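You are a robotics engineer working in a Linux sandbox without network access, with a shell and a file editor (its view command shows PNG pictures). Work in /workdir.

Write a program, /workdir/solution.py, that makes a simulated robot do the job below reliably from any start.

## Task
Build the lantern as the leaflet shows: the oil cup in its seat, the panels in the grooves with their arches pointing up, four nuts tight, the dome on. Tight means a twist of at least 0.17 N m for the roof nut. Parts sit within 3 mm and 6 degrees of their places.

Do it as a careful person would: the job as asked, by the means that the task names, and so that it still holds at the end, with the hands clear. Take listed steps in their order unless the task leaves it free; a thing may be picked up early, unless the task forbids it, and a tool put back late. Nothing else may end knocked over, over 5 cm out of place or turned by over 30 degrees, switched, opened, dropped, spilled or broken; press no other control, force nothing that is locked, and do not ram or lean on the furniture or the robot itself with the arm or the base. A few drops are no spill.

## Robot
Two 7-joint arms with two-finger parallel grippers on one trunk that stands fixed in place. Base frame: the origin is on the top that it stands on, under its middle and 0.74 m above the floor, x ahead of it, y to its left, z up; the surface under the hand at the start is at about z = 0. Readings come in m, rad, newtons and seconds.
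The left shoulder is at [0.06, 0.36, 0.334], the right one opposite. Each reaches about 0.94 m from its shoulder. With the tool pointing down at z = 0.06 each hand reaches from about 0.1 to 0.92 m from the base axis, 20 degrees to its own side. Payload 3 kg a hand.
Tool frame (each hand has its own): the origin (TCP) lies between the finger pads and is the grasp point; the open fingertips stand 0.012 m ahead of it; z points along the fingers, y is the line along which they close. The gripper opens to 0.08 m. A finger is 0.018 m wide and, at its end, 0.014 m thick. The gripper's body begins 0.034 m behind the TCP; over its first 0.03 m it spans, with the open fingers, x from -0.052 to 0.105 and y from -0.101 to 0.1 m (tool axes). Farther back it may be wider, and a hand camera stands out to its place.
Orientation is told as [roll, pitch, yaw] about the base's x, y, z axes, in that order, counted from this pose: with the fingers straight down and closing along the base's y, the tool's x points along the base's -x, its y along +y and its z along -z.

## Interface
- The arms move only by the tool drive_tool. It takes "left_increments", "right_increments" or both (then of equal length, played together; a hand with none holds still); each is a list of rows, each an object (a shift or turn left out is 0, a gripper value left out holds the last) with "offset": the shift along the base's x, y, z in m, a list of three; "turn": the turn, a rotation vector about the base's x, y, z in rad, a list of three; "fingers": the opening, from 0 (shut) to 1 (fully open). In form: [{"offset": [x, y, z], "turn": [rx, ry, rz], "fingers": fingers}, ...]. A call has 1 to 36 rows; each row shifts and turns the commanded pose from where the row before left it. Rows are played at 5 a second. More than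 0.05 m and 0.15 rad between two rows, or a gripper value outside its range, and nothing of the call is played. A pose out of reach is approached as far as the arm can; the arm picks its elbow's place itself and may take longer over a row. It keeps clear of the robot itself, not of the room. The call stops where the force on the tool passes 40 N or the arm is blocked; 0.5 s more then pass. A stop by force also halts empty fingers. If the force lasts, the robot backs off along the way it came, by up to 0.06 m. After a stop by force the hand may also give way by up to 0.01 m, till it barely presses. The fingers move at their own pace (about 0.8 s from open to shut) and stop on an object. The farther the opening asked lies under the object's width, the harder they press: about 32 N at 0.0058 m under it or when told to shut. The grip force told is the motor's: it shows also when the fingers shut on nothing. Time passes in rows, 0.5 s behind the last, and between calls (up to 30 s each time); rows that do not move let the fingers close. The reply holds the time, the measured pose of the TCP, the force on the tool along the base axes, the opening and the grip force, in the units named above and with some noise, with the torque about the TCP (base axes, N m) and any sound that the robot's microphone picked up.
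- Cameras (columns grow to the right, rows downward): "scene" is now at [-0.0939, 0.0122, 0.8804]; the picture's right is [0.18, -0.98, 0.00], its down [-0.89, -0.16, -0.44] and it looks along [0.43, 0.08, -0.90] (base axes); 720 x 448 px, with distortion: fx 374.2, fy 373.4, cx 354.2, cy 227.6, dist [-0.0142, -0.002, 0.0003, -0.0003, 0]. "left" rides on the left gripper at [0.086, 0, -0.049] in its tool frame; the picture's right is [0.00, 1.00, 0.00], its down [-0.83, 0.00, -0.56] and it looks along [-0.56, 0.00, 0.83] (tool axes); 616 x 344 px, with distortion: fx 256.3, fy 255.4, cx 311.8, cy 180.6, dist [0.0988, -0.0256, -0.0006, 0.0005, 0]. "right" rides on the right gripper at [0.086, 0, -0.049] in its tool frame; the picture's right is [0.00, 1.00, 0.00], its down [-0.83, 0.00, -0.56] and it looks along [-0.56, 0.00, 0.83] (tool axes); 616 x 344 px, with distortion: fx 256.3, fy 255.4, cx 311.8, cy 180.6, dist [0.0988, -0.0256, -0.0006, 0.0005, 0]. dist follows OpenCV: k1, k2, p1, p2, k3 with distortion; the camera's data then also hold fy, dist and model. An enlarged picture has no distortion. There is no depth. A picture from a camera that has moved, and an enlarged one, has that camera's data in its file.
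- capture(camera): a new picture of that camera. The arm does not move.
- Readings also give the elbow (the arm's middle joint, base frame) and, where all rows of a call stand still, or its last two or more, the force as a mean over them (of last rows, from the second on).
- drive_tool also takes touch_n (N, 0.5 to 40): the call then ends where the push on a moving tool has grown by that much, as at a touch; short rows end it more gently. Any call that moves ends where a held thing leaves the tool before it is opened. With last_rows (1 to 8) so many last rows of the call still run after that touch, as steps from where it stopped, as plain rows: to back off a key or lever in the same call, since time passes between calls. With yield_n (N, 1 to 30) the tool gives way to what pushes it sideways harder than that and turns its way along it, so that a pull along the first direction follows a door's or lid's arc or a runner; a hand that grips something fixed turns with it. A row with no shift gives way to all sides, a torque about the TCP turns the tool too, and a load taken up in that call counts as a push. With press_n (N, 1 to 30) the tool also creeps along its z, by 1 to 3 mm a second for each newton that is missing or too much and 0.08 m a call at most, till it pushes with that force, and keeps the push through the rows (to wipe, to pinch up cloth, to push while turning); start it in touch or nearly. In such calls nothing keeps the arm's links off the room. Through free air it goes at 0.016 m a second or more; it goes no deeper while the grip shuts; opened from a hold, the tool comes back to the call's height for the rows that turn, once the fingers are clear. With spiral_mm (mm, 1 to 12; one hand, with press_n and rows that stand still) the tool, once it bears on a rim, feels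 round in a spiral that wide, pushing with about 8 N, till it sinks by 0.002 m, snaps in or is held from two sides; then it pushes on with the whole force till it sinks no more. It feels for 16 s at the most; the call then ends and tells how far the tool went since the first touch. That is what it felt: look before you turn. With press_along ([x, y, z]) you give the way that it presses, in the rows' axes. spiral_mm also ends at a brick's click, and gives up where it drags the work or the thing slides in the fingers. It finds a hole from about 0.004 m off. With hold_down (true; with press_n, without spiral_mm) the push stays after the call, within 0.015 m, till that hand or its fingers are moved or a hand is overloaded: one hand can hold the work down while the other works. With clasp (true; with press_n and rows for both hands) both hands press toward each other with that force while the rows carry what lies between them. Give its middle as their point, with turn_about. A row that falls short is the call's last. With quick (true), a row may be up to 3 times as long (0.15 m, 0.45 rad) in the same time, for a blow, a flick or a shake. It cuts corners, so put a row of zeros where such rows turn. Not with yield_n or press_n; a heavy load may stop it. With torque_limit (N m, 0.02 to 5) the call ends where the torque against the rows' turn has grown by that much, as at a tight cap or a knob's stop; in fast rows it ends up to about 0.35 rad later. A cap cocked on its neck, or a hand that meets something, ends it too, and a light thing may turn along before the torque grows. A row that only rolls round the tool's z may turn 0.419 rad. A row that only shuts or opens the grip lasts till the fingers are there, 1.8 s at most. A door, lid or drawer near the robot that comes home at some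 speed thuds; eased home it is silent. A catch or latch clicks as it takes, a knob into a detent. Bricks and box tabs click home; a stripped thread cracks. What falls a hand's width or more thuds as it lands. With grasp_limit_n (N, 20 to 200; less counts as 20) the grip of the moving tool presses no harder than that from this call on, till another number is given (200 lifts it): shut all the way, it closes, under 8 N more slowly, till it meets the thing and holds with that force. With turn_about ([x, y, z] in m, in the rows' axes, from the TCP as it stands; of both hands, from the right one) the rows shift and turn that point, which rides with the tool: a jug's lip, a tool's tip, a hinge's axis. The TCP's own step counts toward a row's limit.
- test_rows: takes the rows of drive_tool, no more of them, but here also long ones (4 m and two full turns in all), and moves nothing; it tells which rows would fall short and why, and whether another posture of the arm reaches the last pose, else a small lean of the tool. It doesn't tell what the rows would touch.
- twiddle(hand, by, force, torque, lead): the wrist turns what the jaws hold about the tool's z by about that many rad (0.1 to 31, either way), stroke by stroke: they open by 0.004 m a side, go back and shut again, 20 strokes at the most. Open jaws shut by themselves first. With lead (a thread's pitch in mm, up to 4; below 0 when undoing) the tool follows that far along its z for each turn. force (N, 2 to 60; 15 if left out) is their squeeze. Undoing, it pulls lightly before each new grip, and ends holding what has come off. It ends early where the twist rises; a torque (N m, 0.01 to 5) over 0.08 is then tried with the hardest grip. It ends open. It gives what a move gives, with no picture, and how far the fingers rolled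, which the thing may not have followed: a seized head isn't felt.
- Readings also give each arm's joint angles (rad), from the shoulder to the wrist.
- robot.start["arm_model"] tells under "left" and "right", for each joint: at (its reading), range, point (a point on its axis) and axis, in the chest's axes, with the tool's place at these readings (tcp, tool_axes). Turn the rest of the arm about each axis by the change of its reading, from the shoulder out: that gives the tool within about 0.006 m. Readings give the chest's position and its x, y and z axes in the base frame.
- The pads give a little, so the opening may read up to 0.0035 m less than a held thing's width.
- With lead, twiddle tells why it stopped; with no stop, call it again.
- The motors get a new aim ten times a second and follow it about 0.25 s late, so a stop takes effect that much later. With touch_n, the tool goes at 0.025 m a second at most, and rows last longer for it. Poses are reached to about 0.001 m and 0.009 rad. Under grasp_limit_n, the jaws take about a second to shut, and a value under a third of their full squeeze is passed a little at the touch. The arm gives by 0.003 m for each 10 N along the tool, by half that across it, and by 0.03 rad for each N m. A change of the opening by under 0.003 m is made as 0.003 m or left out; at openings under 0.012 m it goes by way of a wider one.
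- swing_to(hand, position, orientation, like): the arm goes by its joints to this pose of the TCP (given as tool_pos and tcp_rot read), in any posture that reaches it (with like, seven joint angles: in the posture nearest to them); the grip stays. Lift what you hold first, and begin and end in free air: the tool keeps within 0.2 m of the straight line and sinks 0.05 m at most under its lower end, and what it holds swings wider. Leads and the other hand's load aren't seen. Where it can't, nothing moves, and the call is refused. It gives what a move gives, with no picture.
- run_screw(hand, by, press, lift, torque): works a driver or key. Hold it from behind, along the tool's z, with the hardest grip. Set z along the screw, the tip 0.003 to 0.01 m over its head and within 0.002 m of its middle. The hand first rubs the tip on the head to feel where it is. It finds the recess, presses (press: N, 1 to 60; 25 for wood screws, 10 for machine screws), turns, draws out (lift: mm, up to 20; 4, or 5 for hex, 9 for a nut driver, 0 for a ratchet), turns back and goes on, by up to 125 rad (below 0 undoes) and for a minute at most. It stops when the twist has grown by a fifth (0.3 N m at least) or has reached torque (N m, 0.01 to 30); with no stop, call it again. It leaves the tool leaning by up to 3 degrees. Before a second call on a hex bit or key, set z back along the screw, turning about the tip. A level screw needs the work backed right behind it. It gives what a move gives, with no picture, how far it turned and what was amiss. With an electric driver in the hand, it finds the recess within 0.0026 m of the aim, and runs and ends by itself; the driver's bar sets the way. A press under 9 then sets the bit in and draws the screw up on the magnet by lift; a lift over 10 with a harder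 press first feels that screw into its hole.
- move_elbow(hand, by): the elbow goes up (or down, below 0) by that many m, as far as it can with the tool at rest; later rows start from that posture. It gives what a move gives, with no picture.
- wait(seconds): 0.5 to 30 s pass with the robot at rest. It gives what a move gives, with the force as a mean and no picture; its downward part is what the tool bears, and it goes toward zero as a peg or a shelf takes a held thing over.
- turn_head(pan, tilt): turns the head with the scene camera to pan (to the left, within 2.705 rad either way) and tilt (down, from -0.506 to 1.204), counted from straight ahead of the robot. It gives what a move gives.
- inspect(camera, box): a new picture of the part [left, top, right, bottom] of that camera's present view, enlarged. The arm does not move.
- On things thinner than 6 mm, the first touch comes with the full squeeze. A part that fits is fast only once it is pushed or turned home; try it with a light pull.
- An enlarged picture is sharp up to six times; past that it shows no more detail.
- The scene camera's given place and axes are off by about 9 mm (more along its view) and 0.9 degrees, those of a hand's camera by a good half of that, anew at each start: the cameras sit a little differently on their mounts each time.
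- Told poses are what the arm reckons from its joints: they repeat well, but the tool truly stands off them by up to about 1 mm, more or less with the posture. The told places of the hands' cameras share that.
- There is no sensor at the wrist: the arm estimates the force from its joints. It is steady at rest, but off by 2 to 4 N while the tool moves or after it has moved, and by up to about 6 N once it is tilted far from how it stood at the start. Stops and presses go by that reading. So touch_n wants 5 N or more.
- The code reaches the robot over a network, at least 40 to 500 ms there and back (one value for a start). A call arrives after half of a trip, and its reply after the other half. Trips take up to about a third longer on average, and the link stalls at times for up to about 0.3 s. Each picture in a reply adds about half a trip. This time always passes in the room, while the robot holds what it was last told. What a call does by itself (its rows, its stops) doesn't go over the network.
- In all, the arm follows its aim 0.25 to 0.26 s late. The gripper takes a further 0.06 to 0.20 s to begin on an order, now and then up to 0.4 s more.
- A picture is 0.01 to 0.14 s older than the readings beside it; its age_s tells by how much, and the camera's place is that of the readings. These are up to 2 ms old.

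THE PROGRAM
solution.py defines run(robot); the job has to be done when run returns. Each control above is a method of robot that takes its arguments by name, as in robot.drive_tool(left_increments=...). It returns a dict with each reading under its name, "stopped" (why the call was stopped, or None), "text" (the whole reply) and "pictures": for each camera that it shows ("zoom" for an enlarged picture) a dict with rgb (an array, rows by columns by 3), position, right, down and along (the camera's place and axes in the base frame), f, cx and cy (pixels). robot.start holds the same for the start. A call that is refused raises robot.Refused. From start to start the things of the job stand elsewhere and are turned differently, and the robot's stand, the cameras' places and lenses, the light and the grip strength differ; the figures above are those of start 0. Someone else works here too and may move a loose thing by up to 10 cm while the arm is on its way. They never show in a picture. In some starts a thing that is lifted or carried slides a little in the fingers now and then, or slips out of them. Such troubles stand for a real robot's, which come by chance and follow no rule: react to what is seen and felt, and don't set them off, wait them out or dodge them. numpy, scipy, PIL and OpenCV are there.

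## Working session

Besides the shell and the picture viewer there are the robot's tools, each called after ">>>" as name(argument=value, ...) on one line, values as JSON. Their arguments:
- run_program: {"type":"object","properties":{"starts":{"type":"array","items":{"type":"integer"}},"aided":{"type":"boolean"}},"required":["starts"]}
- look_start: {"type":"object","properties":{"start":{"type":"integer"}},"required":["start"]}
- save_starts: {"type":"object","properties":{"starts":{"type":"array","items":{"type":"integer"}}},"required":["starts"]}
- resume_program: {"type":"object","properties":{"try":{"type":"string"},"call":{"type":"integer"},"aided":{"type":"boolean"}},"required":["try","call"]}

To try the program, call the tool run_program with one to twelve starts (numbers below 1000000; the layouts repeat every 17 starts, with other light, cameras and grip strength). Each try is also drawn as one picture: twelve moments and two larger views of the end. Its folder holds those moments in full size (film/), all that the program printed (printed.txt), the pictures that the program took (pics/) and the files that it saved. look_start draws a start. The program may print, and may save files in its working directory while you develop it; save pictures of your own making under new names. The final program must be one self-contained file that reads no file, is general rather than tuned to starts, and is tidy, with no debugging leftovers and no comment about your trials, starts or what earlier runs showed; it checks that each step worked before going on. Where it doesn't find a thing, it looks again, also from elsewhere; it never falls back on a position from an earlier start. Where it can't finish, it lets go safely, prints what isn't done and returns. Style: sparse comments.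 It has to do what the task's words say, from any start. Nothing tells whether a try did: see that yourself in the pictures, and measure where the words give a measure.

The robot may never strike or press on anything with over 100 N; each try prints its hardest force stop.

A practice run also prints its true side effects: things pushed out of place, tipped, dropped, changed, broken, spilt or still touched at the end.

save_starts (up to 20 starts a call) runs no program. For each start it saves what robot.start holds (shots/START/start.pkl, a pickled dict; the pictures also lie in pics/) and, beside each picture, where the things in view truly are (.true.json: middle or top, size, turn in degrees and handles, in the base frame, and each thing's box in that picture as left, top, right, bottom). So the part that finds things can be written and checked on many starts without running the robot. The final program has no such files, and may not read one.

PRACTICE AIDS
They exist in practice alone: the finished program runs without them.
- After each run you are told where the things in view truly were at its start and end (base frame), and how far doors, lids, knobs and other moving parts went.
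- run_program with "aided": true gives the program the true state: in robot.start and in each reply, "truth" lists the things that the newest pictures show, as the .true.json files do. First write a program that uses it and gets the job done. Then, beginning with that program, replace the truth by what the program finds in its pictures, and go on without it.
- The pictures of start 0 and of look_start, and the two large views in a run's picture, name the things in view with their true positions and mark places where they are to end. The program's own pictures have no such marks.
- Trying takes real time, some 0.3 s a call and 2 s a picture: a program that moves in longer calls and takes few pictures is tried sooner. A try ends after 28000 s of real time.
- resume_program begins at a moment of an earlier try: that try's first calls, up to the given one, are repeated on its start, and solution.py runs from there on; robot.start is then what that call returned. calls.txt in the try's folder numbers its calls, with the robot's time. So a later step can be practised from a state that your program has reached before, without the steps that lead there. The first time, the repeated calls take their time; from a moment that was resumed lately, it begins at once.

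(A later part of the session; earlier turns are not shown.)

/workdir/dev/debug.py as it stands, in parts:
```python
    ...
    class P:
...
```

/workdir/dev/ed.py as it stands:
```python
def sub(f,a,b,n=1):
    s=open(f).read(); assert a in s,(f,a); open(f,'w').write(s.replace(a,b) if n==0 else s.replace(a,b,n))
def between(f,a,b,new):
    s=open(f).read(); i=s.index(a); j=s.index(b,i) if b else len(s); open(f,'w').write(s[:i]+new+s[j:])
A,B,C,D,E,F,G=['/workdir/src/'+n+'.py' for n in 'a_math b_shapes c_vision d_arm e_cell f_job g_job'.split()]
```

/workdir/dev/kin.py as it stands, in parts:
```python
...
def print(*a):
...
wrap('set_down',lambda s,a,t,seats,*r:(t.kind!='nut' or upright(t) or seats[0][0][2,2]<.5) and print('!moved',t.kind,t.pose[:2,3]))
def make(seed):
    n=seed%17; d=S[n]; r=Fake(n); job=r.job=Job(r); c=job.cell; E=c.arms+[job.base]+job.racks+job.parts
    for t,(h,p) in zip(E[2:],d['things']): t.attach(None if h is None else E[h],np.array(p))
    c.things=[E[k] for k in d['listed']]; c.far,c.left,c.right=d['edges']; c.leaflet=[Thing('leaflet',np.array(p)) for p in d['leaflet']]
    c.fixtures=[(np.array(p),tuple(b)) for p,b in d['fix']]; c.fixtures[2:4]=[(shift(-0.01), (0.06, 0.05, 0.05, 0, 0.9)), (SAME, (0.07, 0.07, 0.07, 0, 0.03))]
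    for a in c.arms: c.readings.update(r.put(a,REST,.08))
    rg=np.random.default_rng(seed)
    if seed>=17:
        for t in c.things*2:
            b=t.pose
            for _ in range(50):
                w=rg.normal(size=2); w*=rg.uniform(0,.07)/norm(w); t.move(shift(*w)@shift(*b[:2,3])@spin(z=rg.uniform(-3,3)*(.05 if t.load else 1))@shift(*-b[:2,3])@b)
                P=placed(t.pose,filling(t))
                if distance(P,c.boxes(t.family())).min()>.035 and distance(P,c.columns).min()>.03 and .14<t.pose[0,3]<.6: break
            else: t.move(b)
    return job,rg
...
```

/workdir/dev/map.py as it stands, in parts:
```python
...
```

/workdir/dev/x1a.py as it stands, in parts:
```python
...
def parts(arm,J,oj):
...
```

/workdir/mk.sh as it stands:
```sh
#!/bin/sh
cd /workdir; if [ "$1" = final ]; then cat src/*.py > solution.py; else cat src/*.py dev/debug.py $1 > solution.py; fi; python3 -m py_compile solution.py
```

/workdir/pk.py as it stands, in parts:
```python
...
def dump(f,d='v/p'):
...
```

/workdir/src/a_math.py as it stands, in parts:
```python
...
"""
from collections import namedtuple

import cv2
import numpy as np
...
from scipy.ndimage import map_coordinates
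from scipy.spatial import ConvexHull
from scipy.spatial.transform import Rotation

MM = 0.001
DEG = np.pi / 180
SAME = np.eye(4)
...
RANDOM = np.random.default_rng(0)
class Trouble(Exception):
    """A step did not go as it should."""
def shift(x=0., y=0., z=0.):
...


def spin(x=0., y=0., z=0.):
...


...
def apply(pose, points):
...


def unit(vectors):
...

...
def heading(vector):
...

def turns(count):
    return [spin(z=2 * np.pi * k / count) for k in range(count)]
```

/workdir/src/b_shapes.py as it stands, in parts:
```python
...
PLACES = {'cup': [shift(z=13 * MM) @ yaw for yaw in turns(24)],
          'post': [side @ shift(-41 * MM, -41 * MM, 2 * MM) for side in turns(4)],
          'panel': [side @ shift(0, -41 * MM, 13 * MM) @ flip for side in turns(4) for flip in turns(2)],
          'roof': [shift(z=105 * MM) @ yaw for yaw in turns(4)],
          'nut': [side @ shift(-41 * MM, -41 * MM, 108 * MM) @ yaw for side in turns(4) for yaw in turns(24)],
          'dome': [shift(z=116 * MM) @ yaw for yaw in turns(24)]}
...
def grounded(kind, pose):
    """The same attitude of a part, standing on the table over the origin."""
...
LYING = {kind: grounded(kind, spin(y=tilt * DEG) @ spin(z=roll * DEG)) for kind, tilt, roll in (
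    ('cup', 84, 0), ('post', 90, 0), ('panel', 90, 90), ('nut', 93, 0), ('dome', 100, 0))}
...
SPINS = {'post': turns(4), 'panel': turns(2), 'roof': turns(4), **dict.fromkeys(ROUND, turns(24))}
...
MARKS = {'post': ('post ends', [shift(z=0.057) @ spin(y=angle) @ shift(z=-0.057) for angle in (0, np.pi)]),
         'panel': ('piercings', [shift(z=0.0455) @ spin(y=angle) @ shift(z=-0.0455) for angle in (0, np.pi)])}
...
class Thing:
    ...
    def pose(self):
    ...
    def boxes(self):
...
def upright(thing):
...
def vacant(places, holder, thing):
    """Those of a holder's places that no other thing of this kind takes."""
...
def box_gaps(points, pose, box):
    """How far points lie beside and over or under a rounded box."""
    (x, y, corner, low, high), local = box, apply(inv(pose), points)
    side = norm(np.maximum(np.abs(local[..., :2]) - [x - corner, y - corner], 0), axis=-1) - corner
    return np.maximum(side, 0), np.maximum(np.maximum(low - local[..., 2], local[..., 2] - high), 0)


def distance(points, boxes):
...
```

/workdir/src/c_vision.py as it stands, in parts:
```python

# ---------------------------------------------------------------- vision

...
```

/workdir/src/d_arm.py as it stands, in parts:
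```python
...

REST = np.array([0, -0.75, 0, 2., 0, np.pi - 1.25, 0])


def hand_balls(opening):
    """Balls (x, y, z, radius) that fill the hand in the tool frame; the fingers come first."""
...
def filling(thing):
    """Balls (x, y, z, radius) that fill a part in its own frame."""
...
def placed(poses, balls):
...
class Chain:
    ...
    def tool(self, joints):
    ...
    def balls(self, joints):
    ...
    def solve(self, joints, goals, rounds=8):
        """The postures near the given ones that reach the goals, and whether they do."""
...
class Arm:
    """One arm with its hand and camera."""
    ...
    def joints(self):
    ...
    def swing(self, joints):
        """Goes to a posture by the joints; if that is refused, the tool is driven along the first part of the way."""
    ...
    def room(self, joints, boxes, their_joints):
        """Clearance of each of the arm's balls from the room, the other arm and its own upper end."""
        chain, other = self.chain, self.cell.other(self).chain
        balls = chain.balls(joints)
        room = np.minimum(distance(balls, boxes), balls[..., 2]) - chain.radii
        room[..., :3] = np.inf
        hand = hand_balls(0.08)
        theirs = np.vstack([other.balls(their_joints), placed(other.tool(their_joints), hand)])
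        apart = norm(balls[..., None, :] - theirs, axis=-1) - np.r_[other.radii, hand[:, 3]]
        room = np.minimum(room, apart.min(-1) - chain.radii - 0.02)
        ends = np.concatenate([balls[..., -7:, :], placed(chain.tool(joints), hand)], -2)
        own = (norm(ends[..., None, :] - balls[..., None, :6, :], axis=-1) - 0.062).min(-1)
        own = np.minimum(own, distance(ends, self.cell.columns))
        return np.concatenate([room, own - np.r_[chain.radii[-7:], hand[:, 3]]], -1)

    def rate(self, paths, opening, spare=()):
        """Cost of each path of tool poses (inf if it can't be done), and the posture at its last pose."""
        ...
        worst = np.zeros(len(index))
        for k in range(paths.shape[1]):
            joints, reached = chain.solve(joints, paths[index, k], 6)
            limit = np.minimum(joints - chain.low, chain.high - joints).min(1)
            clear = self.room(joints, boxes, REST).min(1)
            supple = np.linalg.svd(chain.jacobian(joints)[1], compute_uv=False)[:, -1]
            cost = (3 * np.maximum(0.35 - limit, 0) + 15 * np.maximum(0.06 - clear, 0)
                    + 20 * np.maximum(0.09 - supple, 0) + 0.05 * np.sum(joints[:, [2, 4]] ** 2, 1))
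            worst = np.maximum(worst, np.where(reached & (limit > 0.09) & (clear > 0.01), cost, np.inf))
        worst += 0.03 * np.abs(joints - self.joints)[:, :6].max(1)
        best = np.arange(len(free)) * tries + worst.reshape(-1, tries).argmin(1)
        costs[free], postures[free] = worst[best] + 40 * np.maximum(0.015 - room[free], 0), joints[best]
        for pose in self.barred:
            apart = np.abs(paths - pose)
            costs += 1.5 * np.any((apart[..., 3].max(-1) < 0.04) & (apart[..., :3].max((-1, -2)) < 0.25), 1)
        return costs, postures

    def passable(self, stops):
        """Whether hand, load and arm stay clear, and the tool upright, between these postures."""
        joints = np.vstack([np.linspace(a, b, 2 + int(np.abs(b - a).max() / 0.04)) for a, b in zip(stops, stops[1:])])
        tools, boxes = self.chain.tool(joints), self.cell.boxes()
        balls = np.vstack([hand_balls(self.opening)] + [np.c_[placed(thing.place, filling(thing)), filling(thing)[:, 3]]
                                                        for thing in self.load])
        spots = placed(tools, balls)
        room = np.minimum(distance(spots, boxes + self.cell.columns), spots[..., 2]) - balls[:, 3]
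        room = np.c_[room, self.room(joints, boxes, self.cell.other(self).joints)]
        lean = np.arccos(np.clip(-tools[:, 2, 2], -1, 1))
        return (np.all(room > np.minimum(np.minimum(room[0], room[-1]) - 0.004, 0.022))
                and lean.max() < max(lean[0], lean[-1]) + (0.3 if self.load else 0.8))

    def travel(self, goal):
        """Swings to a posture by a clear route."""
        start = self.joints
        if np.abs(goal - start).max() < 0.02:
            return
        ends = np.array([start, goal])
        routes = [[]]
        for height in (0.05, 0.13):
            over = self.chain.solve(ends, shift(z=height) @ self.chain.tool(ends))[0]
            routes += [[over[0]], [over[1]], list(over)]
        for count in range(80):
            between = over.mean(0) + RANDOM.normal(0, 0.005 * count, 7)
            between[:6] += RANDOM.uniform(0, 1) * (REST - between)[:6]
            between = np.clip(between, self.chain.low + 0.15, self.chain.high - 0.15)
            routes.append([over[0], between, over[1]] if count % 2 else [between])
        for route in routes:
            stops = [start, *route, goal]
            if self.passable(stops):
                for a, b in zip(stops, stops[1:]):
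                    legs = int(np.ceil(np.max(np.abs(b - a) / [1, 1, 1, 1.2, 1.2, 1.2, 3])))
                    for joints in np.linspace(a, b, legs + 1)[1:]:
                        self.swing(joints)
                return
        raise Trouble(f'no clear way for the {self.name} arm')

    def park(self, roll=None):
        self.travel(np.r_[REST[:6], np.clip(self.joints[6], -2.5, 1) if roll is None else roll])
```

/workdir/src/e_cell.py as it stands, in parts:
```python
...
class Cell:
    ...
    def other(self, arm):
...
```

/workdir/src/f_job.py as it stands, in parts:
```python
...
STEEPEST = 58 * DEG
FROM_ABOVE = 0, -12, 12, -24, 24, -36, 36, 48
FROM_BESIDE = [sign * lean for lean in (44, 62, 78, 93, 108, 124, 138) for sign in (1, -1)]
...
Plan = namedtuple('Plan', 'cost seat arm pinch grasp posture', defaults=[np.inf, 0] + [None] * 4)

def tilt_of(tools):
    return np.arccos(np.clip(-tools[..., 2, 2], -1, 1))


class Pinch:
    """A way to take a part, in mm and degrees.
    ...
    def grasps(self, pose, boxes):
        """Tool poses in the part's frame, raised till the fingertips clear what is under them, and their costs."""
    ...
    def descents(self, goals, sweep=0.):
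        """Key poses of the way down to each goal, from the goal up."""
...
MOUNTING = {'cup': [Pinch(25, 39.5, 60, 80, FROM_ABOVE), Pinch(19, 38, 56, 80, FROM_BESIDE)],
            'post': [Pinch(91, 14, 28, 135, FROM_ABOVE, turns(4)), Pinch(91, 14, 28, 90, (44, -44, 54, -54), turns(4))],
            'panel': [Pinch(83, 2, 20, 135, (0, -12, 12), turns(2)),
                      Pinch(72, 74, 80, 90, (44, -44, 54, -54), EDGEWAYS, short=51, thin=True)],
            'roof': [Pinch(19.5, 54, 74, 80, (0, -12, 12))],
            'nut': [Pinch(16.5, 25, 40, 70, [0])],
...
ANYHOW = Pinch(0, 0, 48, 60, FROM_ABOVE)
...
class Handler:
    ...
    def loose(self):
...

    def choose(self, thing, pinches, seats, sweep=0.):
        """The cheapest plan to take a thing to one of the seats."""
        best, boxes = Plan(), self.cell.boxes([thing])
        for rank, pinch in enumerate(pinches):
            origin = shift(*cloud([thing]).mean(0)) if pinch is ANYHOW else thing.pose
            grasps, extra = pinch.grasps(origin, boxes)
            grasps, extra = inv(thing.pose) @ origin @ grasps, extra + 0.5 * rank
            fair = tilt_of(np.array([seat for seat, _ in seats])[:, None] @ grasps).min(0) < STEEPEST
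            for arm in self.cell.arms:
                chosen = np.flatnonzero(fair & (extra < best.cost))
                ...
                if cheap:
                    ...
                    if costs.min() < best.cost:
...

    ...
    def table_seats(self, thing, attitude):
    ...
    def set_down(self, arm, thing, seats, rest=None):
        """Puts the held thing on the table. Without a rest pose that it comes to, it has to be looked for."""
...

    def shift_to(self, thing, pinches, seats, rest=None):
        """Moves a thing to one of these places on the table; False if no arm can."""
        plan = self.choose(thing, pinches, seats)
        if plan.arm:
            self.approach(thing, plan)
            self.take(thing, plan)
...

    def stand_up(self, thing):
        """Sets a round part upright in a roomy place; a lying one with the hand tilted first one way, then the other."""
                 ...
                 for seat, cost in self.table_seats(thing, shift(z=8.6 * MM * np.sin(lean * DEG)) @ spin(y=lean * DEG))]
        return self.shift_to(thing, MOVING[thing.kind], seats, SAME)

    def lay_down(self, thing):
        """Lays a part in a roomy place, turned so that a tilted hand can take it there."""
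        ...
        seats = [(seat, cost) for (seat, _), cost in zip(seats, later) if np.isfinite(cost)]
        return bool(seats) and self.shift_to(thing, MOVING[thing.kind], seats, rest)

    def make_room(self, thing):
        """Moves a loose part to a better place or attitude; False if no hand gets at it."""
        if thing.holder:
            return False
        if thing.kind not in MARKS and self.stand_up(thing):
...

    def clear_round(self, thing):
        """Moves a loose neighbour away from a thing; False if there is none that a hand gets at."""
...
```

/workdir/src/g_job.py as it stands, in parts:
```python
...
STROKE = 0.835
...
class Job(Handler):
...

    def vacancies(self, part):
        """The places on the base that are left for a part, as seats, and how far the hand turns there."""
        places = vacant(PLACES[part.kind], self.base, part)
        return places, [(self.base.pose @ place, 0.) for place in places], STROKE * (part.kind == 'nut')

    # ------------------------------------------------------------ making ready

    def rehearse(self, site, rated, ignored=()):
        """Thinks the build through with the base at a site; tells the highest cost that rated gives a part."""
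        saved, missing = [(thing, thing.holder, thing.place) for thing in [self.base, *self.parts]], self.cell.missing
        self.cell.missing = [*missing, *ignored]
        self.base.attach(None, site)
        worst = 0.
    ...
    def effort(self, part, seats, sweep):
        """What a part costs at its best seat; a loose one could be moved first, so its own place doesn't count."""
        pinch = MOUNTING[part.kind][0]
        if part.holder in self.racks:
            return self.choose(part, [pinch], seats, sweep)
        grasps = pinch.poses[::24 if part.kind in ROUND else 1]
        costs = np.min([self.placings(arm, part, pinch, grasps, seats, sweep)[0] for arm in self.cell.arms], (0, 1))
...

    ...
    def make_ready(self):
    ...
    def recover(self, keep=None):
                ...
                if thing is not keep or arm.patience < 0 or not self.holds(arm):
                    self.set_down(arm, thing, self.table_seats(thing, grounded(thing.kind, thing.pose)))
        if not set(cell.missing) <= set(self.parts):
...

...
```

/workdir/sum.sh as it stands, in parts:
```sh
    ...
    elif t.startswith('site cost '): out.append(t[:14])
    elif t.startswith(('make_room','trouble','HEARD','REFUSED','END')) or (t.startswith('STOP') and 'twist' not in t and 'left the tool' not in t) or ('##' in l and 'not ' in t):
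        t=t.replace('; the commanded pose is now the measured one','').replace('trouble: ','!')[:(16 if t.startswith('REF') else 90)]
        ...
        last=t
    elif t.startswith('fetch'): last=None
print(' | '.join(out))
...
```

```bash
cd /workdir; python3 - <<'EOF'
exec(open('/workdir/dev/ed.py').read())
sub(B,'''    side = norm(np.maximum(np.abs(local[..., :2]) - [x - corner, y - corner], 0), axis=-1) - corner
    return np.maximum(side, 0), np.maximum(np.maximum(low - local[..., 2], local[..., 2] - high), 0)''','''    side = np.hypot(np.maximum(abs(a) - (x - corner), 0), np.maximum(abs(b) - (y - corner), 0)) - corner
    return np.maximum(side, 0), np.maximum(np.maximum(low - c, c - high), 0)''')
sub(B,'''    (x, y, corner, low, high), local = box, apply(inv(pose), points)
''','''    x, y, corner, low, high = box
    a, b, c = (pose[:3, :3].T @ (points - pose[:3, 3]).reshape(-1, 3).T).reshape(3, *points.shape[:-1])
''')
sub(D,'''        apart = norm(balls[..., None, :] - theirs, axis=-1) - np.r_[other.radii, hand[:, 3]]
        room = np.minimum(room, apart.min(-1) - chain.radii - 0.02)''','''        apart = cdist(balls.reshape(-1, 3), theirs) - np.r_[other.radii, hand[:, 3]]
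        room = np.minimum(room, apart.min(1).reshape(room.shape) - chain.radii - 0.02)''')
sub(D,'''        own = (norm(ends[..., None, :] - balls[..., None, :6, :], axis=-1) - 0.062).min(-1)
''','''        own = np.min([norm(ends - balls[..., [k], :], axis=-1) for k in range(6)], 0) - 0.062
''')
sub(A,'from scipy.spatial.transform','from scipy.spatial.distance import cdist\nfrom scipy.spatial.transform')
between(G,'    def vacancies(self','    # ----------','''    def vacancies(self, part):
        """The places on the base that are left for a part, as seats, and how far the hand turns there.

        A post that no hand brings in the right way round may go in otherwise and be turned afterwards.
        """
        spins = SPINS['post'] if part.kind == 'post' and part.holder is not self.base else [SAME]
        options = [(place @ turn, 1.5 * bool(k)) for k, turn in enumerate(spins)
                   for place in vacant(PLACES[part.kind], self.base, part)]
        return ([place for place, _ in options], [(self.base.pose @ place, cost) for place, cost in options],
                STROKE * (part.kind == 'nut'))

''')
sub(F,'''    def shift_to(self, thing, pinches, seats, rest=None):
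        """Moves a thing to one of these places on the table; False if no arm can."""
        plan = self.choose(thing, pinches, seats)
        if plan.arm:
''','''    def put_away(self, arm, thing):
        """Puts a held thing on the table as it is, or with the hand straightened."""
        straight = spin(*unit(np.cross(arm.pose[:3, 2], [0, 0, -1])) * tilt_of(arm.pose))
        options = [(thing.pose, 0, 0), (straight @ thing.pose, 0.003, 1.5), (straight @ thing.pose, 0.015, 3)]
        self.set_down(arm, thing, [(seat, cost + extra) for pose, up, extra in options
                                   for seat, cost in self.table_seats(thing, shift(z=up) @ grounded(thing.kind, pose))])

    def shift_to(self, thing, pinches, seats, rest, limit):
        """Moves a thing to one of these places on the table; False if no arm can at less than this cost."""
        plan = self.choose(thing, pinches, seats, limit=limit)
        if plan.arm:
''')
sub(F,'''    def choose(self, thing, pinches, seats, sweep=0.):''','''    def choose(self, thing, pinches, seats, sweep=0., limit=np.inf):''')
sub(F,"best, boxes = Plan(), self","best, boxes = Plan(limit), self")
sub(F,"def stand_up(self, thing):","def stand_up(self, thing, limit):")
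sub(F,"seats, SAME)","seats, SAME, limit)")
sub(F,"def lay_down(self, thing):","def lay_down(self, thing, limit):")
sub(F,"MOVING[thing.kind], seats, rest)","MOVING[thing.kind], seats, rest, limit)")
between(F,"        if thing.holder:\n            return False","    def clear_round",'''        kind = thing.kind
        return not thing.holder and any(
            kind not in MARKS and self.stand_up(thing, limit)
            or kind in LYING and not upright(thing) and self.lay_down(thing, limit)
            or kind == 'nut' and self.shift_to(thing, [ANYHOW], self.table_seats(thing, grounded(kind, thing.pose)), None, limit)
            for limit in (5.3, np.inf))

''')
sub(G,"self.set_down(arm, thing, self.table_seats(thing, grounded(thing.kind, thing.pose)))","self.put_away(arm, thing)",0)
EOF
timeout 580 python3 dev/kin.py 1 8 9 0 12 13 15 16 6 4 2>&1 | cut -c1-500
```

```text
1 OK 62s 509 site cost inf | !moved roof [0.42 0.05] | !moved dome [0.5  0.17] | !drag [-17. -18.] | !moved nut [0.1 0.1] | !moved nut [ 0.47 -0.1 ] | !moved nut [0.27 0.15] | !dear post 4.37
9 OK 36s 438 site cost 0.97 | trouble: no clear way for the right arm | !moved nut [ 0.33 -0.3 ] | !moved nut [ 0.44 -0.17]
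8 FAIL 120s 20 site cost 3.31 | !moved nut [ 0.2  -0.23] | !anyhow | trouble: no clear way for the right arm | not finished: too many troubles in one step
12 OK 35s 462 site cost 2.14 | !anyhow | !moved nut [ 0.44 -0.31] | !moved nut [ 0.4  -0.28] | trouble: no clear way for the right arm
0 OK 144s 435 site cost 3.07 | !moved nut [0.26 0.01] | !anyhow | !moved nut [ 0.48 -0.21]
15 OK 33s 436 site cost 2.42 | !anyhow | !moved nut [ 0.47 -0.25] | !moved nut [ 0.4  -0.19]
13 OK 133s 426 site cost 2.79 | !drag [ 4. -6.] | !moved nut [0.26 0.2 ]
16 OK 119s 446 site cost 3.07 | !moved nut [ 0.27 -0.36] | !moved nut [ 0.23 -0.04] | !moved nut [ 0.4  -0.23]
6 OK 125s 479 site cost 2.51 | !moved nut [0.21 0.08] | !anyhow | !moved nut [0.15 0.27] | !moved nut [0.51 0.14] | !moved nut [ 0.31 -0.17] | trouble: no clear way for the left arm
4 OK 33s 454 site cost 2.25 | !moved nut [ 0.22 -0.1 ] | !moved nut [ 0.31 -0.23]
```

```bash
cd /workdir; cat > /tmp/t.py <<'EOF'
import sys
exec(open('/workdir/dev/kin.py').read())
_tr=Arm.travel
def travel(s,goal):
    try: _tr(s,goal)
    except Trouble:
        pickle.dump((s.name,s.joints,goal,[(t.kind,t.place) for t in s.load],s.opening,s.cell.boxes(),s.cell.other(s).joints),open('/tmp/way%d_%d.pkl'%(SEED,s.cell.robot.n),'wb'))
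        builtins.print(SEED,s.name,s.joints,goal,[t.kind for t in s.load],s.pose[:3,3],tilt_of(s.pose)/DEG,s.chain.tool(goal)[:3,3],tilt_of(s.chain.tool(goal))/DEG,flush=True); raise
Arm.travel=travel
def f(k):
    global SEED; SEED=k
    job,_=make(k)
    try:
        if k==8: job.site_base=lambda:0
        job.make_ready()
    except Trouble: pass
import multiprocessing as mp
mp.Pool(2).map(f,[8,9,12,29,26,22],1)
EOF
python3 /tmp/t.py | cut -c1-260
```

```text
8 right [ 0.   -0.75  0.    2.    0.    1.89  0.  ] [-1.83  0.6   1.14  2.79 -2.25  0.23 -1.98] [] [ 0.33 -0.36  0.61] 0.007503691754840223 [ 0.38 -0.41  0.08] 24.00000000394749
8 right [-1.55  0.47  0.93  2.67 -2.43 -0.03 -1.94] [ 0.85  0.68 -0.15  1.97 -0.02  0.09 -2.89] ['nut'] [ 0.38 -0.41  0.08] 24.000000000000036 [0.58 0.08 0.08] 23.999999999995765
8 right [-2.41  0.12  1.89  2.65 -2.47 -0.39 -1.66] [ 0.8   0.68 -0.11  1.96 -0.16  0.09 -2.78] ['nut'] [ 0.38 -0.41  0.18] 24.000000020631603 [0.58 0.08 0.08] 24.000000020699368
8 right [-2.69  0.22  2.28  2.58 -2.78 -0.49 -1.25] [0.25 0.8  0.43 1.7  0.18 0.68 1.47] ['nut'] [ 0.38 -0.41  0.22] 24.000000020631603 [0.58 0.08 0.08] 24.00000002063762
8 right [-2.69  0.22  2.28  2.58 -2.78 -0.49 -1.25] [0.21 0.81 0.48 1.71 0.12 0.68 1.51] ['nut'] [ 0.38 -0.41  0.22] 24.000000020631603 [0.58 0.08 0.08] 24.000000020636904
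8 right [-2.69  0.22  2.28  2.58 -2.78 -0.49 -1.25] [0.19 0.82 0.51 1.71 0.09 0.67 1.53] ['nut'] [ 0.38 -0.41  0.22] 24.000000020631603 [0.58 0.08 0.08] 24.000000020636513
8 right [-2.69  0.22  2.28  2.58 -2.78 -0.49 -1.25] [0.25 0.8  0.44 1.7  0.17 0.68 1.48] ['nut'] [ 0.38 -0.41  0.22] 24.000000020631603 [0.58 0.08 0.08] 24.000000020637543
8 right [-2.69  0.22  2.28  2.58 -2.78 -0.49 -1.25] [ 0.09  0.87  0.62  1.71 -0.06  0.67  1.62] ['nut'] [ 0.38 -0.41  0.22] 24.000000020631603 [0.58 0.08 0.08] 24.00000002063449
```

```bash
cd /workdir; python3 - <<'EOF'
exec(open('/workdir/dev/ed.py').read())
sub(D,'''            worst = np.maximum(worst, np.where(reached & (limit > 0.09) & (clear > 0.01), cost, np.inf))''','''            fair = reached & (limit > 0.09) & (clear > 0.01) & (np.abs(joints[:, [2, 4]]).max(1) < 1.7)
            worst = np.maximum(worst, np.where(fair, cost, np.inf))''')
sub(D,"    def passable(self, stops):","    def passable(self, stops, sway):")
sub(D,"(0.3 if self.load else 0.8))","sway)")
sub(D,'''        for route in routes:
            stops = [start, *route, goal]
            if self.passable(stops):''','''        for sway, route in product((0.3, 1) if self.load else (0.8,), routes):
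            stops = [start, *route, goal]
            if self.passable(stops, sway):''')
sub(A,"from collections import namedtuple\n","from collections import namedtuple\nfrom itertools import product\n")
k='/workdir/dev/kin.py'
sub(k,"    n=seed%17;","    global RANDOM; RANDOM=np.random.default_rng(seed)\n    n=seed%17;")
sub(k,"def make(seed):","""_tr=Arm.travel
def travel(s,goal):
    try: _tr(s,goal)
    except Trouble:
        pickle.dump((s.name,s.joints,goal,[(t.kind,t.place) for t in s.load],s.opening,s.cell.boxes(),s.cell.other(s).joints),open('/tmp/way%d.pkl'%(time.time()%1e5),'wb')); raise
Arm.travel=travel
def make(seed):""")
EOF
rm /tmp/way*; (python3 dev/kin.py 8 17:51 > /tmp/kin1.txt 2>&1 &) ; sleep 575; cut -c1-400 /tmp/kin1.txt
```

```text
17 FAIL 63s 188 site cost inf | !moved nut [ 0.16 -0.16] | !moved nut [ 0.46 -0.18] | !dear post 3.77 | trouble: no hand can bring the panel to its place | not finished: too many troubles in one step
18 FAIL 65s 227 site cost inf | !moved nut [0.14 0.19] | !moved nut [ 0.43 -0.06] | !moved nut [0.26 0.16] | !dear post 3.58 | trouble: no hand can bring the panel to its place | not finished: too many troubles in one step
8 FAIL 134s 175 site cost 2.52 | !moved nut [ 0.2  -0.23] | !anyhow | trouble: no clear way for the right arm | !moved nut [ 0.39 -0.39] | !anyhow | !moved nut [ 0.36 -0.45] | !moved nut [ 0.48 -0.13] | !moved nut [0.55 0.08] | !moved nut [ 0.35 -0.18] | trouble: no hand can bring the cup to its place | not finished: too many troubles in one step
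19 OK 29s 427 site cost 1.35 | !moved nut [ 0.25 -0.23]
20 OK 31s 420 site cost 2.23 | !moved nut [ 0.27 -0.24]
22 OK 36s 482 site cost 2.40 | !moved nut [ 0.29 -0.37] | !moved nut [ 0.24 -0.28] | !anyhow | !moved nut [ 0.44 -0.34] | trouble: no clear way for the right arm | !moved nut [ 0.3  -0.21]
23 OK 35s 507 site cost 1.96 | !moved nut [0.25 0.31] | !anyhow | !moved nut [0.5  0.12] | !moved nut [0.31 0.32] | !moved nut [0.45 0.17] | !clash nut set_down hand -1 finger 4 arm 71 col 263 | !clash nut release hand -1 finger 4 arm 71 col 263
21 OK 82s 448 site cost 2.71 | !drag [ 7. -4.] | !moved nut [ 0.23 -0.11] | !moved nut [ 0.25 -0.25]
25 OK 39s 494 site cost 0.87 | !moved nut [ 0.21 -0.23] | !anyhow | !moved nut [ 0.37 -0.36] | !moved nut [ 0.32 -0.45] | !clash nut set_down hand -1 finger 4 arm 57 col 363 | !clash nut release hand -1 finger 4 arm 57 col 363 | !moved nut [ 0.39 -0.19] | !moved nut [0.25 0.05] | !dear cup 4.83
24 OK 65s 457 site cost inf | !moved roof [0.42 0.02] | !drag [ 1. 28.] | !anyhow | !moved nut [ 0.17 -0.21] | !moved nut [ 0.22 -0.16]
26 OK 33s 435 site cost 1.04 | !moved nut [ 0.35 -0.4 ] | !moved nut [ 0.42 -0.07] | trouble: no clear way for the right arm
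27 OK 36s 454 site cost 1.62 | !moved nut [ 0.25 -0.04] | !clash nut set_down hand -1 finger 4 arm 67 col 155 | !clash nut release hand -1 finger 4 arm 67 col 155 | !moved nut [ 0.29 -0.17] | !moved nut [ 0.34 -0.44]
28 OK 34s 424 site cost 2.42 | !moved nut [ 0.41 -0.21] | trouble: no clear way for the right arm
29 OK 40s 452 site cost 1.47 | !moved nut [ 0.46 -0.24] | !moved nut [ 0.46 -0.31]
30 OK 35s 446 site cost 2.26 | !moved nut [0.23 0.1 ] | !moved nut [0.57 0.22]
31 OK 77s 449 site cost 3.26 | !moved roof [ 0.43 -0.07] | !moved nut [ 0.31 -0.12] | !drag [14.  2.]
32 OK 77s 486 site cost inf | !moved roof [ 0.44 -0.01] | !drag [ 3. -9.] | !anyhow | !moved nut [ 0.48 -0.27] | !moved nut [ 0.43 -0.19] | !moved nut [ 0.39 -0.29]
```

```bash
cd /workdir; cat > /tmp/t.py <<'EOF'
import sys
exec(open('/workdir/dev/kin.py').read())
job,_=make(8); c=job.cell; p=job.parts[0]; P=builtins.print; P(p.pose[:3,3])
c.missing=[t for t in job.loose() if t is not p]
for pinch in MOUNTING['cup']+[Pinch(25,39.5,52,40,(0,-12,12,-24,24,-36,36,42,48,54,-42,-48))]:
    g,e=pinch.grasps(p.pose,c.boxes([p])); G=p.pose@g; paths=pinch.descents(G); h=hand_balls(pinch.opening); sp=placed(paths,h)
    col=(distance(sp,c.columns)-h[:,3]-.008).min((1,2)); tab=(sp[...,2]-h[:,3]).min((1,2))
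    ok=(col>.002)&(tab>.002); P('free',[(round(tilt_of(x)/DEG),round(heading(-x[:3,2])/DEG),round(x[2,0],1),round(a/MM),round(b/MM)) for x,a,b in zip(G[ok],col[ok],tab[ok])][:40])
    for arm in c.arms:
        cs,ps=arm.rate(paths,pinch.opening,[p]); P(arm.name,[(round(tilt_of(x)/DEG),round(heading(-x[:3,2])/DEG),round(float(k),1)) for x,k in zip(G,cs) if np.isfinite(k)])
import glob
for f in sorted(glob.glob('/tmp/way*'))[:6]:
    name,a,b,load,op,boxes,oj=pickle.load(open(f,'rb')); arm=c.arms[name=='right']; A,B=arm.chain.tool(np.array([a,b]))
    P(name,a,b,[l[0] for l in load],A[:3,3],round(tilt_of(A)/DEG),B[:3,3],round(tilt_of(B)/DEG))
EOF
python3 /tmp/t.py | sed 's/np.float64//g' | cut -c1-700;  tail -n +18 /tmp/kin1.txt | cut -c1-300
```

```text
[ 0.18 -0.42 -0.  ]
free [(36, -45, (-0.6), 9, 7), (36, -30, (-0.6), 16, 7), (36, -15, (-0.6), 14, 7), (36, 0, (-0.6), 5, 7)]
left []
right []
free []
left []
right []
free [(36, -45, (-0.6), 9, 7), (36, -30, (-0.6), 16, 7), (36, -15, (-0.6), 14, 7), (36, 0, (-0.6), 5, 7), (54, 0, (0.8), 5, 13), (54, -45, (0.8), 9, 13), (54, -30, (0.8), 10, 13), (54, -15, (0.8), 10, 13)]
left []
right [(54, 0, 1.9), (54, -45, 1.6), (54, -30, 1.5), (54, -15, 1.5)]
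right [ 0.   -0.75  0.    2.    0.    1.89  0.  ] [-1.09  0.15  1.11  2.91  1.12 -0.03 -1.64] [] [ 0.33 -0.36  0.61] 0 [ 0.38 -0.41  0.08] 12
right [ 0.   -0.75  0.    2.    0.    1.89  0.  ] [-1.19  0.16  1.19  2.93  0.99 -0.05 -1.54] [] [ 0.33 -0.36  0.61] 0 [ 0.38 -0.41  0.08] 12
right [ 1.3   0.34 -1.02  2.71  0.86  0.38 -0.53] [ 0.95  0.94  0.2   1.32 -0.21  0.9  -2.99] ['nut'] [ 0.44 -0.33  0.07] 0 [0.4  0.3  0.07] 0
right [ 0.   -0.75  0.    2.    0.    1.89 -0.5 ] [-0.56  0.5   1.06  2.51 -0.9   0.56 -1.36] [] [ 0.33 -0.36  0.61] 0 [ 0.42 -0.1   0.09] 0
right [ 0.   -0.75  0.    2.    0.    1.89  0.  ] [ 0.78  0.99  0.88  1.1  -0.72  1.35 -2.59] [] [ 0.33 -0.36  0.61] 0 [0.28 0.37 0.23] 0
```

```bash
cd /workdir; cat > /tmp/t.py <<'EOF'
import sys
exec(open('/workdir/dev/kin.py').read())
job,_=make(8); c=job.cell; P=builtins.print
import glob
for f in sorted(glob.glob('/tmp/way*')):
    name,a,b,load,op,boxes,oj=pickle.load(open(f,'rb')); arm=c.arms[name=='right']; c.boxes=lambda *a:boxes
    P(name,a,b,oj)
    ends=np.array([a,b]); over=arm.chain.solve(ends,shift(z=.13)@arm.chain.tool(ends))[0]
    for stops in ([a,b],[a,*over,b]):
        J=np.vstack([np.linspace(x,y,2+int(np.abs(y-x).max()/.04)) for x,y in zip(stops,stops[1:])]); T=arm.chain.tool(J); h=hand_balls(op); sp=placed(T,h)
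        room=np.c_[np.minimum(distance(sp,boxes+c.columns),sp[...,2])-h[:,3],arm.room(J,boxes,oj)]
        bad=room-np.minimum(np.minimum(room[0],room[-1])-.004,.022); i,k=np.unravel_index(bad.argmin(),bad.shape)
        P('   worst %.0f room %.0f ends %.0f %.0f at %d/%d col %d (hand<%d, arm<%d)'%(bad.min()/MM,room[i,k]/MM,room[0,k]/MM,room[-1,k]/MM,i,len(J),k,len(h),len(h)+18),T[i,:3,3],'lean %.0f'%(tilt_of(T).max()/DEG))
EOF
python3 /tmp/t.py;  tail -n +18 /tmp/kin1.txt | cut -c1-300
```

```text
right [ 0.   -0.75  0.    2.    0.    1.89  0.  ] [-1.09  0.15  1.11  2.91  1.12 -0.03 -1.64] [ 0.   -0.75  0.    2.    0.    1.89  0.02]
   worst -53 room -31 ends 378 34 at 32/50 col 17 (hand<26, arm<44) [ 0.51 -0.34  0.21] lean 20
   worst -8 room 14 ends 204 271 at 56/82 col 34 (hand<26, arm<44) [ 0.38 -0.41  0.21] lean 18
right [ 0.   -0.75  0.    2.    0.    1.89  0.  ] [-1.19  0.16  1.19  2.93  0.99 -0.05 -1.54] [ 0.   -0.75  0.    2.    0.    1.89  0.02]
   worst -53 room -31 ends 378 34 at 31/50 col 17 (hand<26, arm<44) [ 0.51 -0.34  0.21] lean 16
   worst -6 room 16 ends 204 279 at 56/82 col 34 (hand<26, arm<44) [ 0.38 -0.41  0.21] lean 18
right [ 1.3   0.34 -1.02  2.71  0.86  0.38 -0.53] [ 0.95  0.94  0.2   1.32 -0.21  0.9  -2.99] [ 0.   -0.75  0.    2.    0.    1.89  1.  ]
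   worst -53 room -31 ends 57 120 at 11/63 col 17 (hand<26, arm<44) [ 0.5  -0.21  0.07] lean 6
   worst -29 room -7 ends 68 109 at 43/104 col 8 (hand<26, arm<44) [ 0.51 -0.22  0.22] lean 22
right [ 0.   -0.75  0.    2.    0.    1.89 -0.5 ] [-0.56  0.5   1.06  2.51 -0.9   0.56 -1.36] [ 0.   -0.75  0.    2.    0.    1.89 -0.83]
   worst -53 room -31 ends 343 39 at 23/35 col 17 (hand<26, arm<44) [ 0.52 -0.27  0.2 ] lean 30
   worst -18 room 4 ends 385 67 at 52/93 col 3 (hand<26, arm<44) [ 0.51 -0.2   0.27] lean 22
right [ 0.   -0.75  0.    2.    0.    1.89  0.  ] [ 0.78  0.99  0.88  1.1  -0.72  1.35 -2.59] [ 0.   -0.75  0.    2.    0.    1.89 -0.13]
   worst -32 room -10 ends 362 78 at 53/66 col 41 (hand<26, arm<44) [0.4  0.26 0.33] lean 19
   worst -97 room -75 ends 362 78 at 76/96 col 41 (hand<26, arm<44) [0.36 0.3  0.42] lean 14
33 OK 137s 445 site cost 2.97 | !moved nut [ 0.26 -0.09] | !moved nut [ 0.17 -0.03] | !anyhow | !moved nut [ 0.35 -0.25]
```

```bash
cd /workdir; pkill -f kin.py; python3 - <<'EOF'
exec(open('/workdir/dev/ed.py').read())
between(D,"    def passable(self","    def park(",'''    def route(self, start, goal):
        """The shortest chain of postures between which hand, load and arm stay clear and the tool nearly upright."""
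        chain, boxes, ends = self.chain, self.cell.boxes(), np.array([start, goal])
        balls = np.vstack([hand_balls(self.opening)] + [np.c_[placed(thing.place, filling(thing)), filling(thing)[:, 3]]
                                                        for thing in self.load])

        def room(joints):
            spots = placed(chain.tool(joints), balls)
            return np.c_[np.minimum(distance(spots, boxes + self.cell.columns), spots[..., 2]) - balls[:, 3],
                         self.room(joints, boxes, self.cell.other(self).joints)]

        def clear(joints):
            return np.all(room(joints) > least, 1) & (tilt_of(chain.tool(joints)) < steepest)

        least, steepest = np.minimum(room(ends).min(0) - 0.004, 0.022), tilt_of(chain.tool(ends)).max() + 0.6
        over = np.vstack([chain.solve(ends, shift(z=up) @ chain.tool(ends))[0] for up in (0.05, 0.13)])
        others = over[2] + RANDOM.uniform(0, 1, (200, 1)) * (over[3] - over[2])
        others += RANDOM.uniform(0, 1, (200, 1)) ** 2 * (REST - others) * [1, 1, 1, 1, 1, 1, 0]
        others += RANDOM.uniform(0, 0.4, (200, 1)) * RANDOM.normal(size=(200, 7))
        others = np.vstack([over, np.clip(others, chain.low + 0.15, chain.high - 0.15)])
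        stops = np.vstack([ends, others[clear(others)]])
        lengths, checked = 0.4 + cdist(stops / PACES, stops / PACES), set()
        for _ in range(400):
            before = dijkstra(lengths, indices=1, return_predecessors=True)[1]
            path = [0]
            while path[-1] != 1 and before[0] >= 0:
                path.append(before[path[-1]])
            for a, b in set(zip(path, path[1:])) - checked:
                if clear(np.linspace(stops[a], stops[b], 2 + int(np.abs(stops[b] - stops[a]).max() / 0.04))).all():
                    checked.add((a, b))
                else:
                    lengths[a, b] = lengths[b, a] = np.inf
            if before[0] >= 0 and checked >= set(zip(path, path[1:])):
                return stops[path]
        raise Trouble(f'no clear way for the {self.name} arm')

    def travel(self, goal):
        """Swings to a posture by a clear route."""
        if np.abs(goal - self.joints).max() > 0.02:
            stops = self.route(self.joints, goal)
            for a, b in zip(stops, stops[1:]):
                for joints in np.linspace(a, b, int(np.ceil(np.max(np.abs(b - a) / PACES))) + 1)[1:]:
                    self.swing(joints)

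''')
sub(D,"REST = np.array([0, -0.75, 0, 2., 0, np.pi - 1.25, 0])\n","REST = np.array([0, -0.75, 0, 2., 0, np.pi - 1.25, 0])\n# The most that each joint turns in one swing.\nPACES = np.array([1, 1, 1, 1.2, 1.2, 1.2, 3])\n")
sub(A,"from itertools import product\n","")
sub(A,"from scipy.spatial import","from scipy.sparse.csgraph import dijkstra\nfrom scipy.spatial import")
sub(F,'''def tilt_of(tools):
    return np.arccos(np.clip(-tools[..., 2, 2], -1, 1))


''','')
sub(A,"def turns(count):",'''def tilt_of(tools):
    return np.arccos(np.clip(-tools[..., 2, 2], -1, 1))


def turns(count):''')
sub(F,"FROM_ABOVE = 0, -12, 12, -24, 24, -36, 36, 48","FROM_ABOVE = 0, -12, 12, -24, 24, -36, 36, 46, 55")
sub(F,"""            'panel': [Pinch(83, 2, 20, 135, (0, -12, 12), turns(2)),
""","""            'panel': [Pinch(83, 2, 20, 135, (0, -12, 12), turns(2)),
                      Pinch(83, 2, 20, 110, (-24, 24, -36, 36, 48), turns(2), short=25),
""")
sub(F,"Pinch(19.5, 54, 74, 80, (0, -12, 12))","Pinch(19.5, 54, 74, 80, (0, -12, 12, -24, 24, 36))")
sub(G,"""        pinch = MOUNTING[part.kind][0]
        if part.holder in self.racks:
            return self.choose(part, [pinch], seats, sweep)
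""","""        pinch = MOUNTING[part.kind][0]
        if part.holder in self.racks:
            return self.choose(part, MOUNTING[part.kind][:-1], seats, sweep)
""")
EOF
cat > /tmp/t.py <<'EOF'
import sys
exec(open('/workdir/dev/kin.py').read())
job,_=make(8); c=job.cell; P=builtins.print
import glob
for f in sorted(glob.glob('/tmp/way*')):
    name,a,b,load,op,boxes,oj=pickle.load(open(f,'rb')); arm=c.arms[name=='right']; c.boxes=lambda *a:boxes
    t=time.time()
    try: r=arm.route(a,b); P(len(r),time.time()-t)
    except Trouble: P('fail',time.time()-t)
for seed in (17,18):
  job,_=make(seed); c=job.cell; c.missing=job.loose()+job.racks[:1]
  for p in job.racks[1].load:
    P(seed,p.pose[:3,3],heading(p.pose[:3,0])/DEG,[[round(float(arm.rate(pi.descents(p.pose@pi.poses),pi.opening,[p])[0].min()),1) for arm in c.arms] for pi in MOUNTING['panel'][:2]])
EOF
python3 /tmp/t.py; python3 dev/map.py 17 18
```

```text
3 1.1519205570220947
3 0.6194028854370117
3 0.7995128631591797
3 0.6552548408508301
3 0.2157125473022461
17 [0.28 0.47 0.01] -88.21637933224272 [[inf, inf], [0.9, 1.4]]
17 [0.32 0.47 0.01] -88.21637933224272 [[inf, inf], [0.7, 1.3]]
17 [0.36 0.47 0.01] -88.21637933224272 [[1.2, inf], [0.5, 1.4]]
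17 [0.4  0.47 0.01] -88.21637933224272 [[0.8, inf], [0.4, inf]]
18 [0.32 0.47 0.01] -60.942299538378066 [[inf, inf], [1.0, 1.5]]
18 [0.36 0.49 0.01] -60.942299538378066 [[1.4, inf], [0.7, inf]]
18 [0.39 0.51 0.01] -60.942299538378066 [[1.0, inf], [0.4, inf]]
18 [0.43 0.53 0.01] -60.942299538378066 [[0.5, inf], [0.4, inf]]
```

```bash
cd /workdir; ./mk.sh; sed -i "s/elif t.startswith('fetch')/elif t.startswith('approach')/; s/'make_room','trouble'/'seek','drag','lay_down','clear_round','trouble'/" sum.sh; (python3 dev/kin.py 8 17 18 34:60 > /tmp/kin1.txt 2>&1 &)
```

```text
(no output)
```

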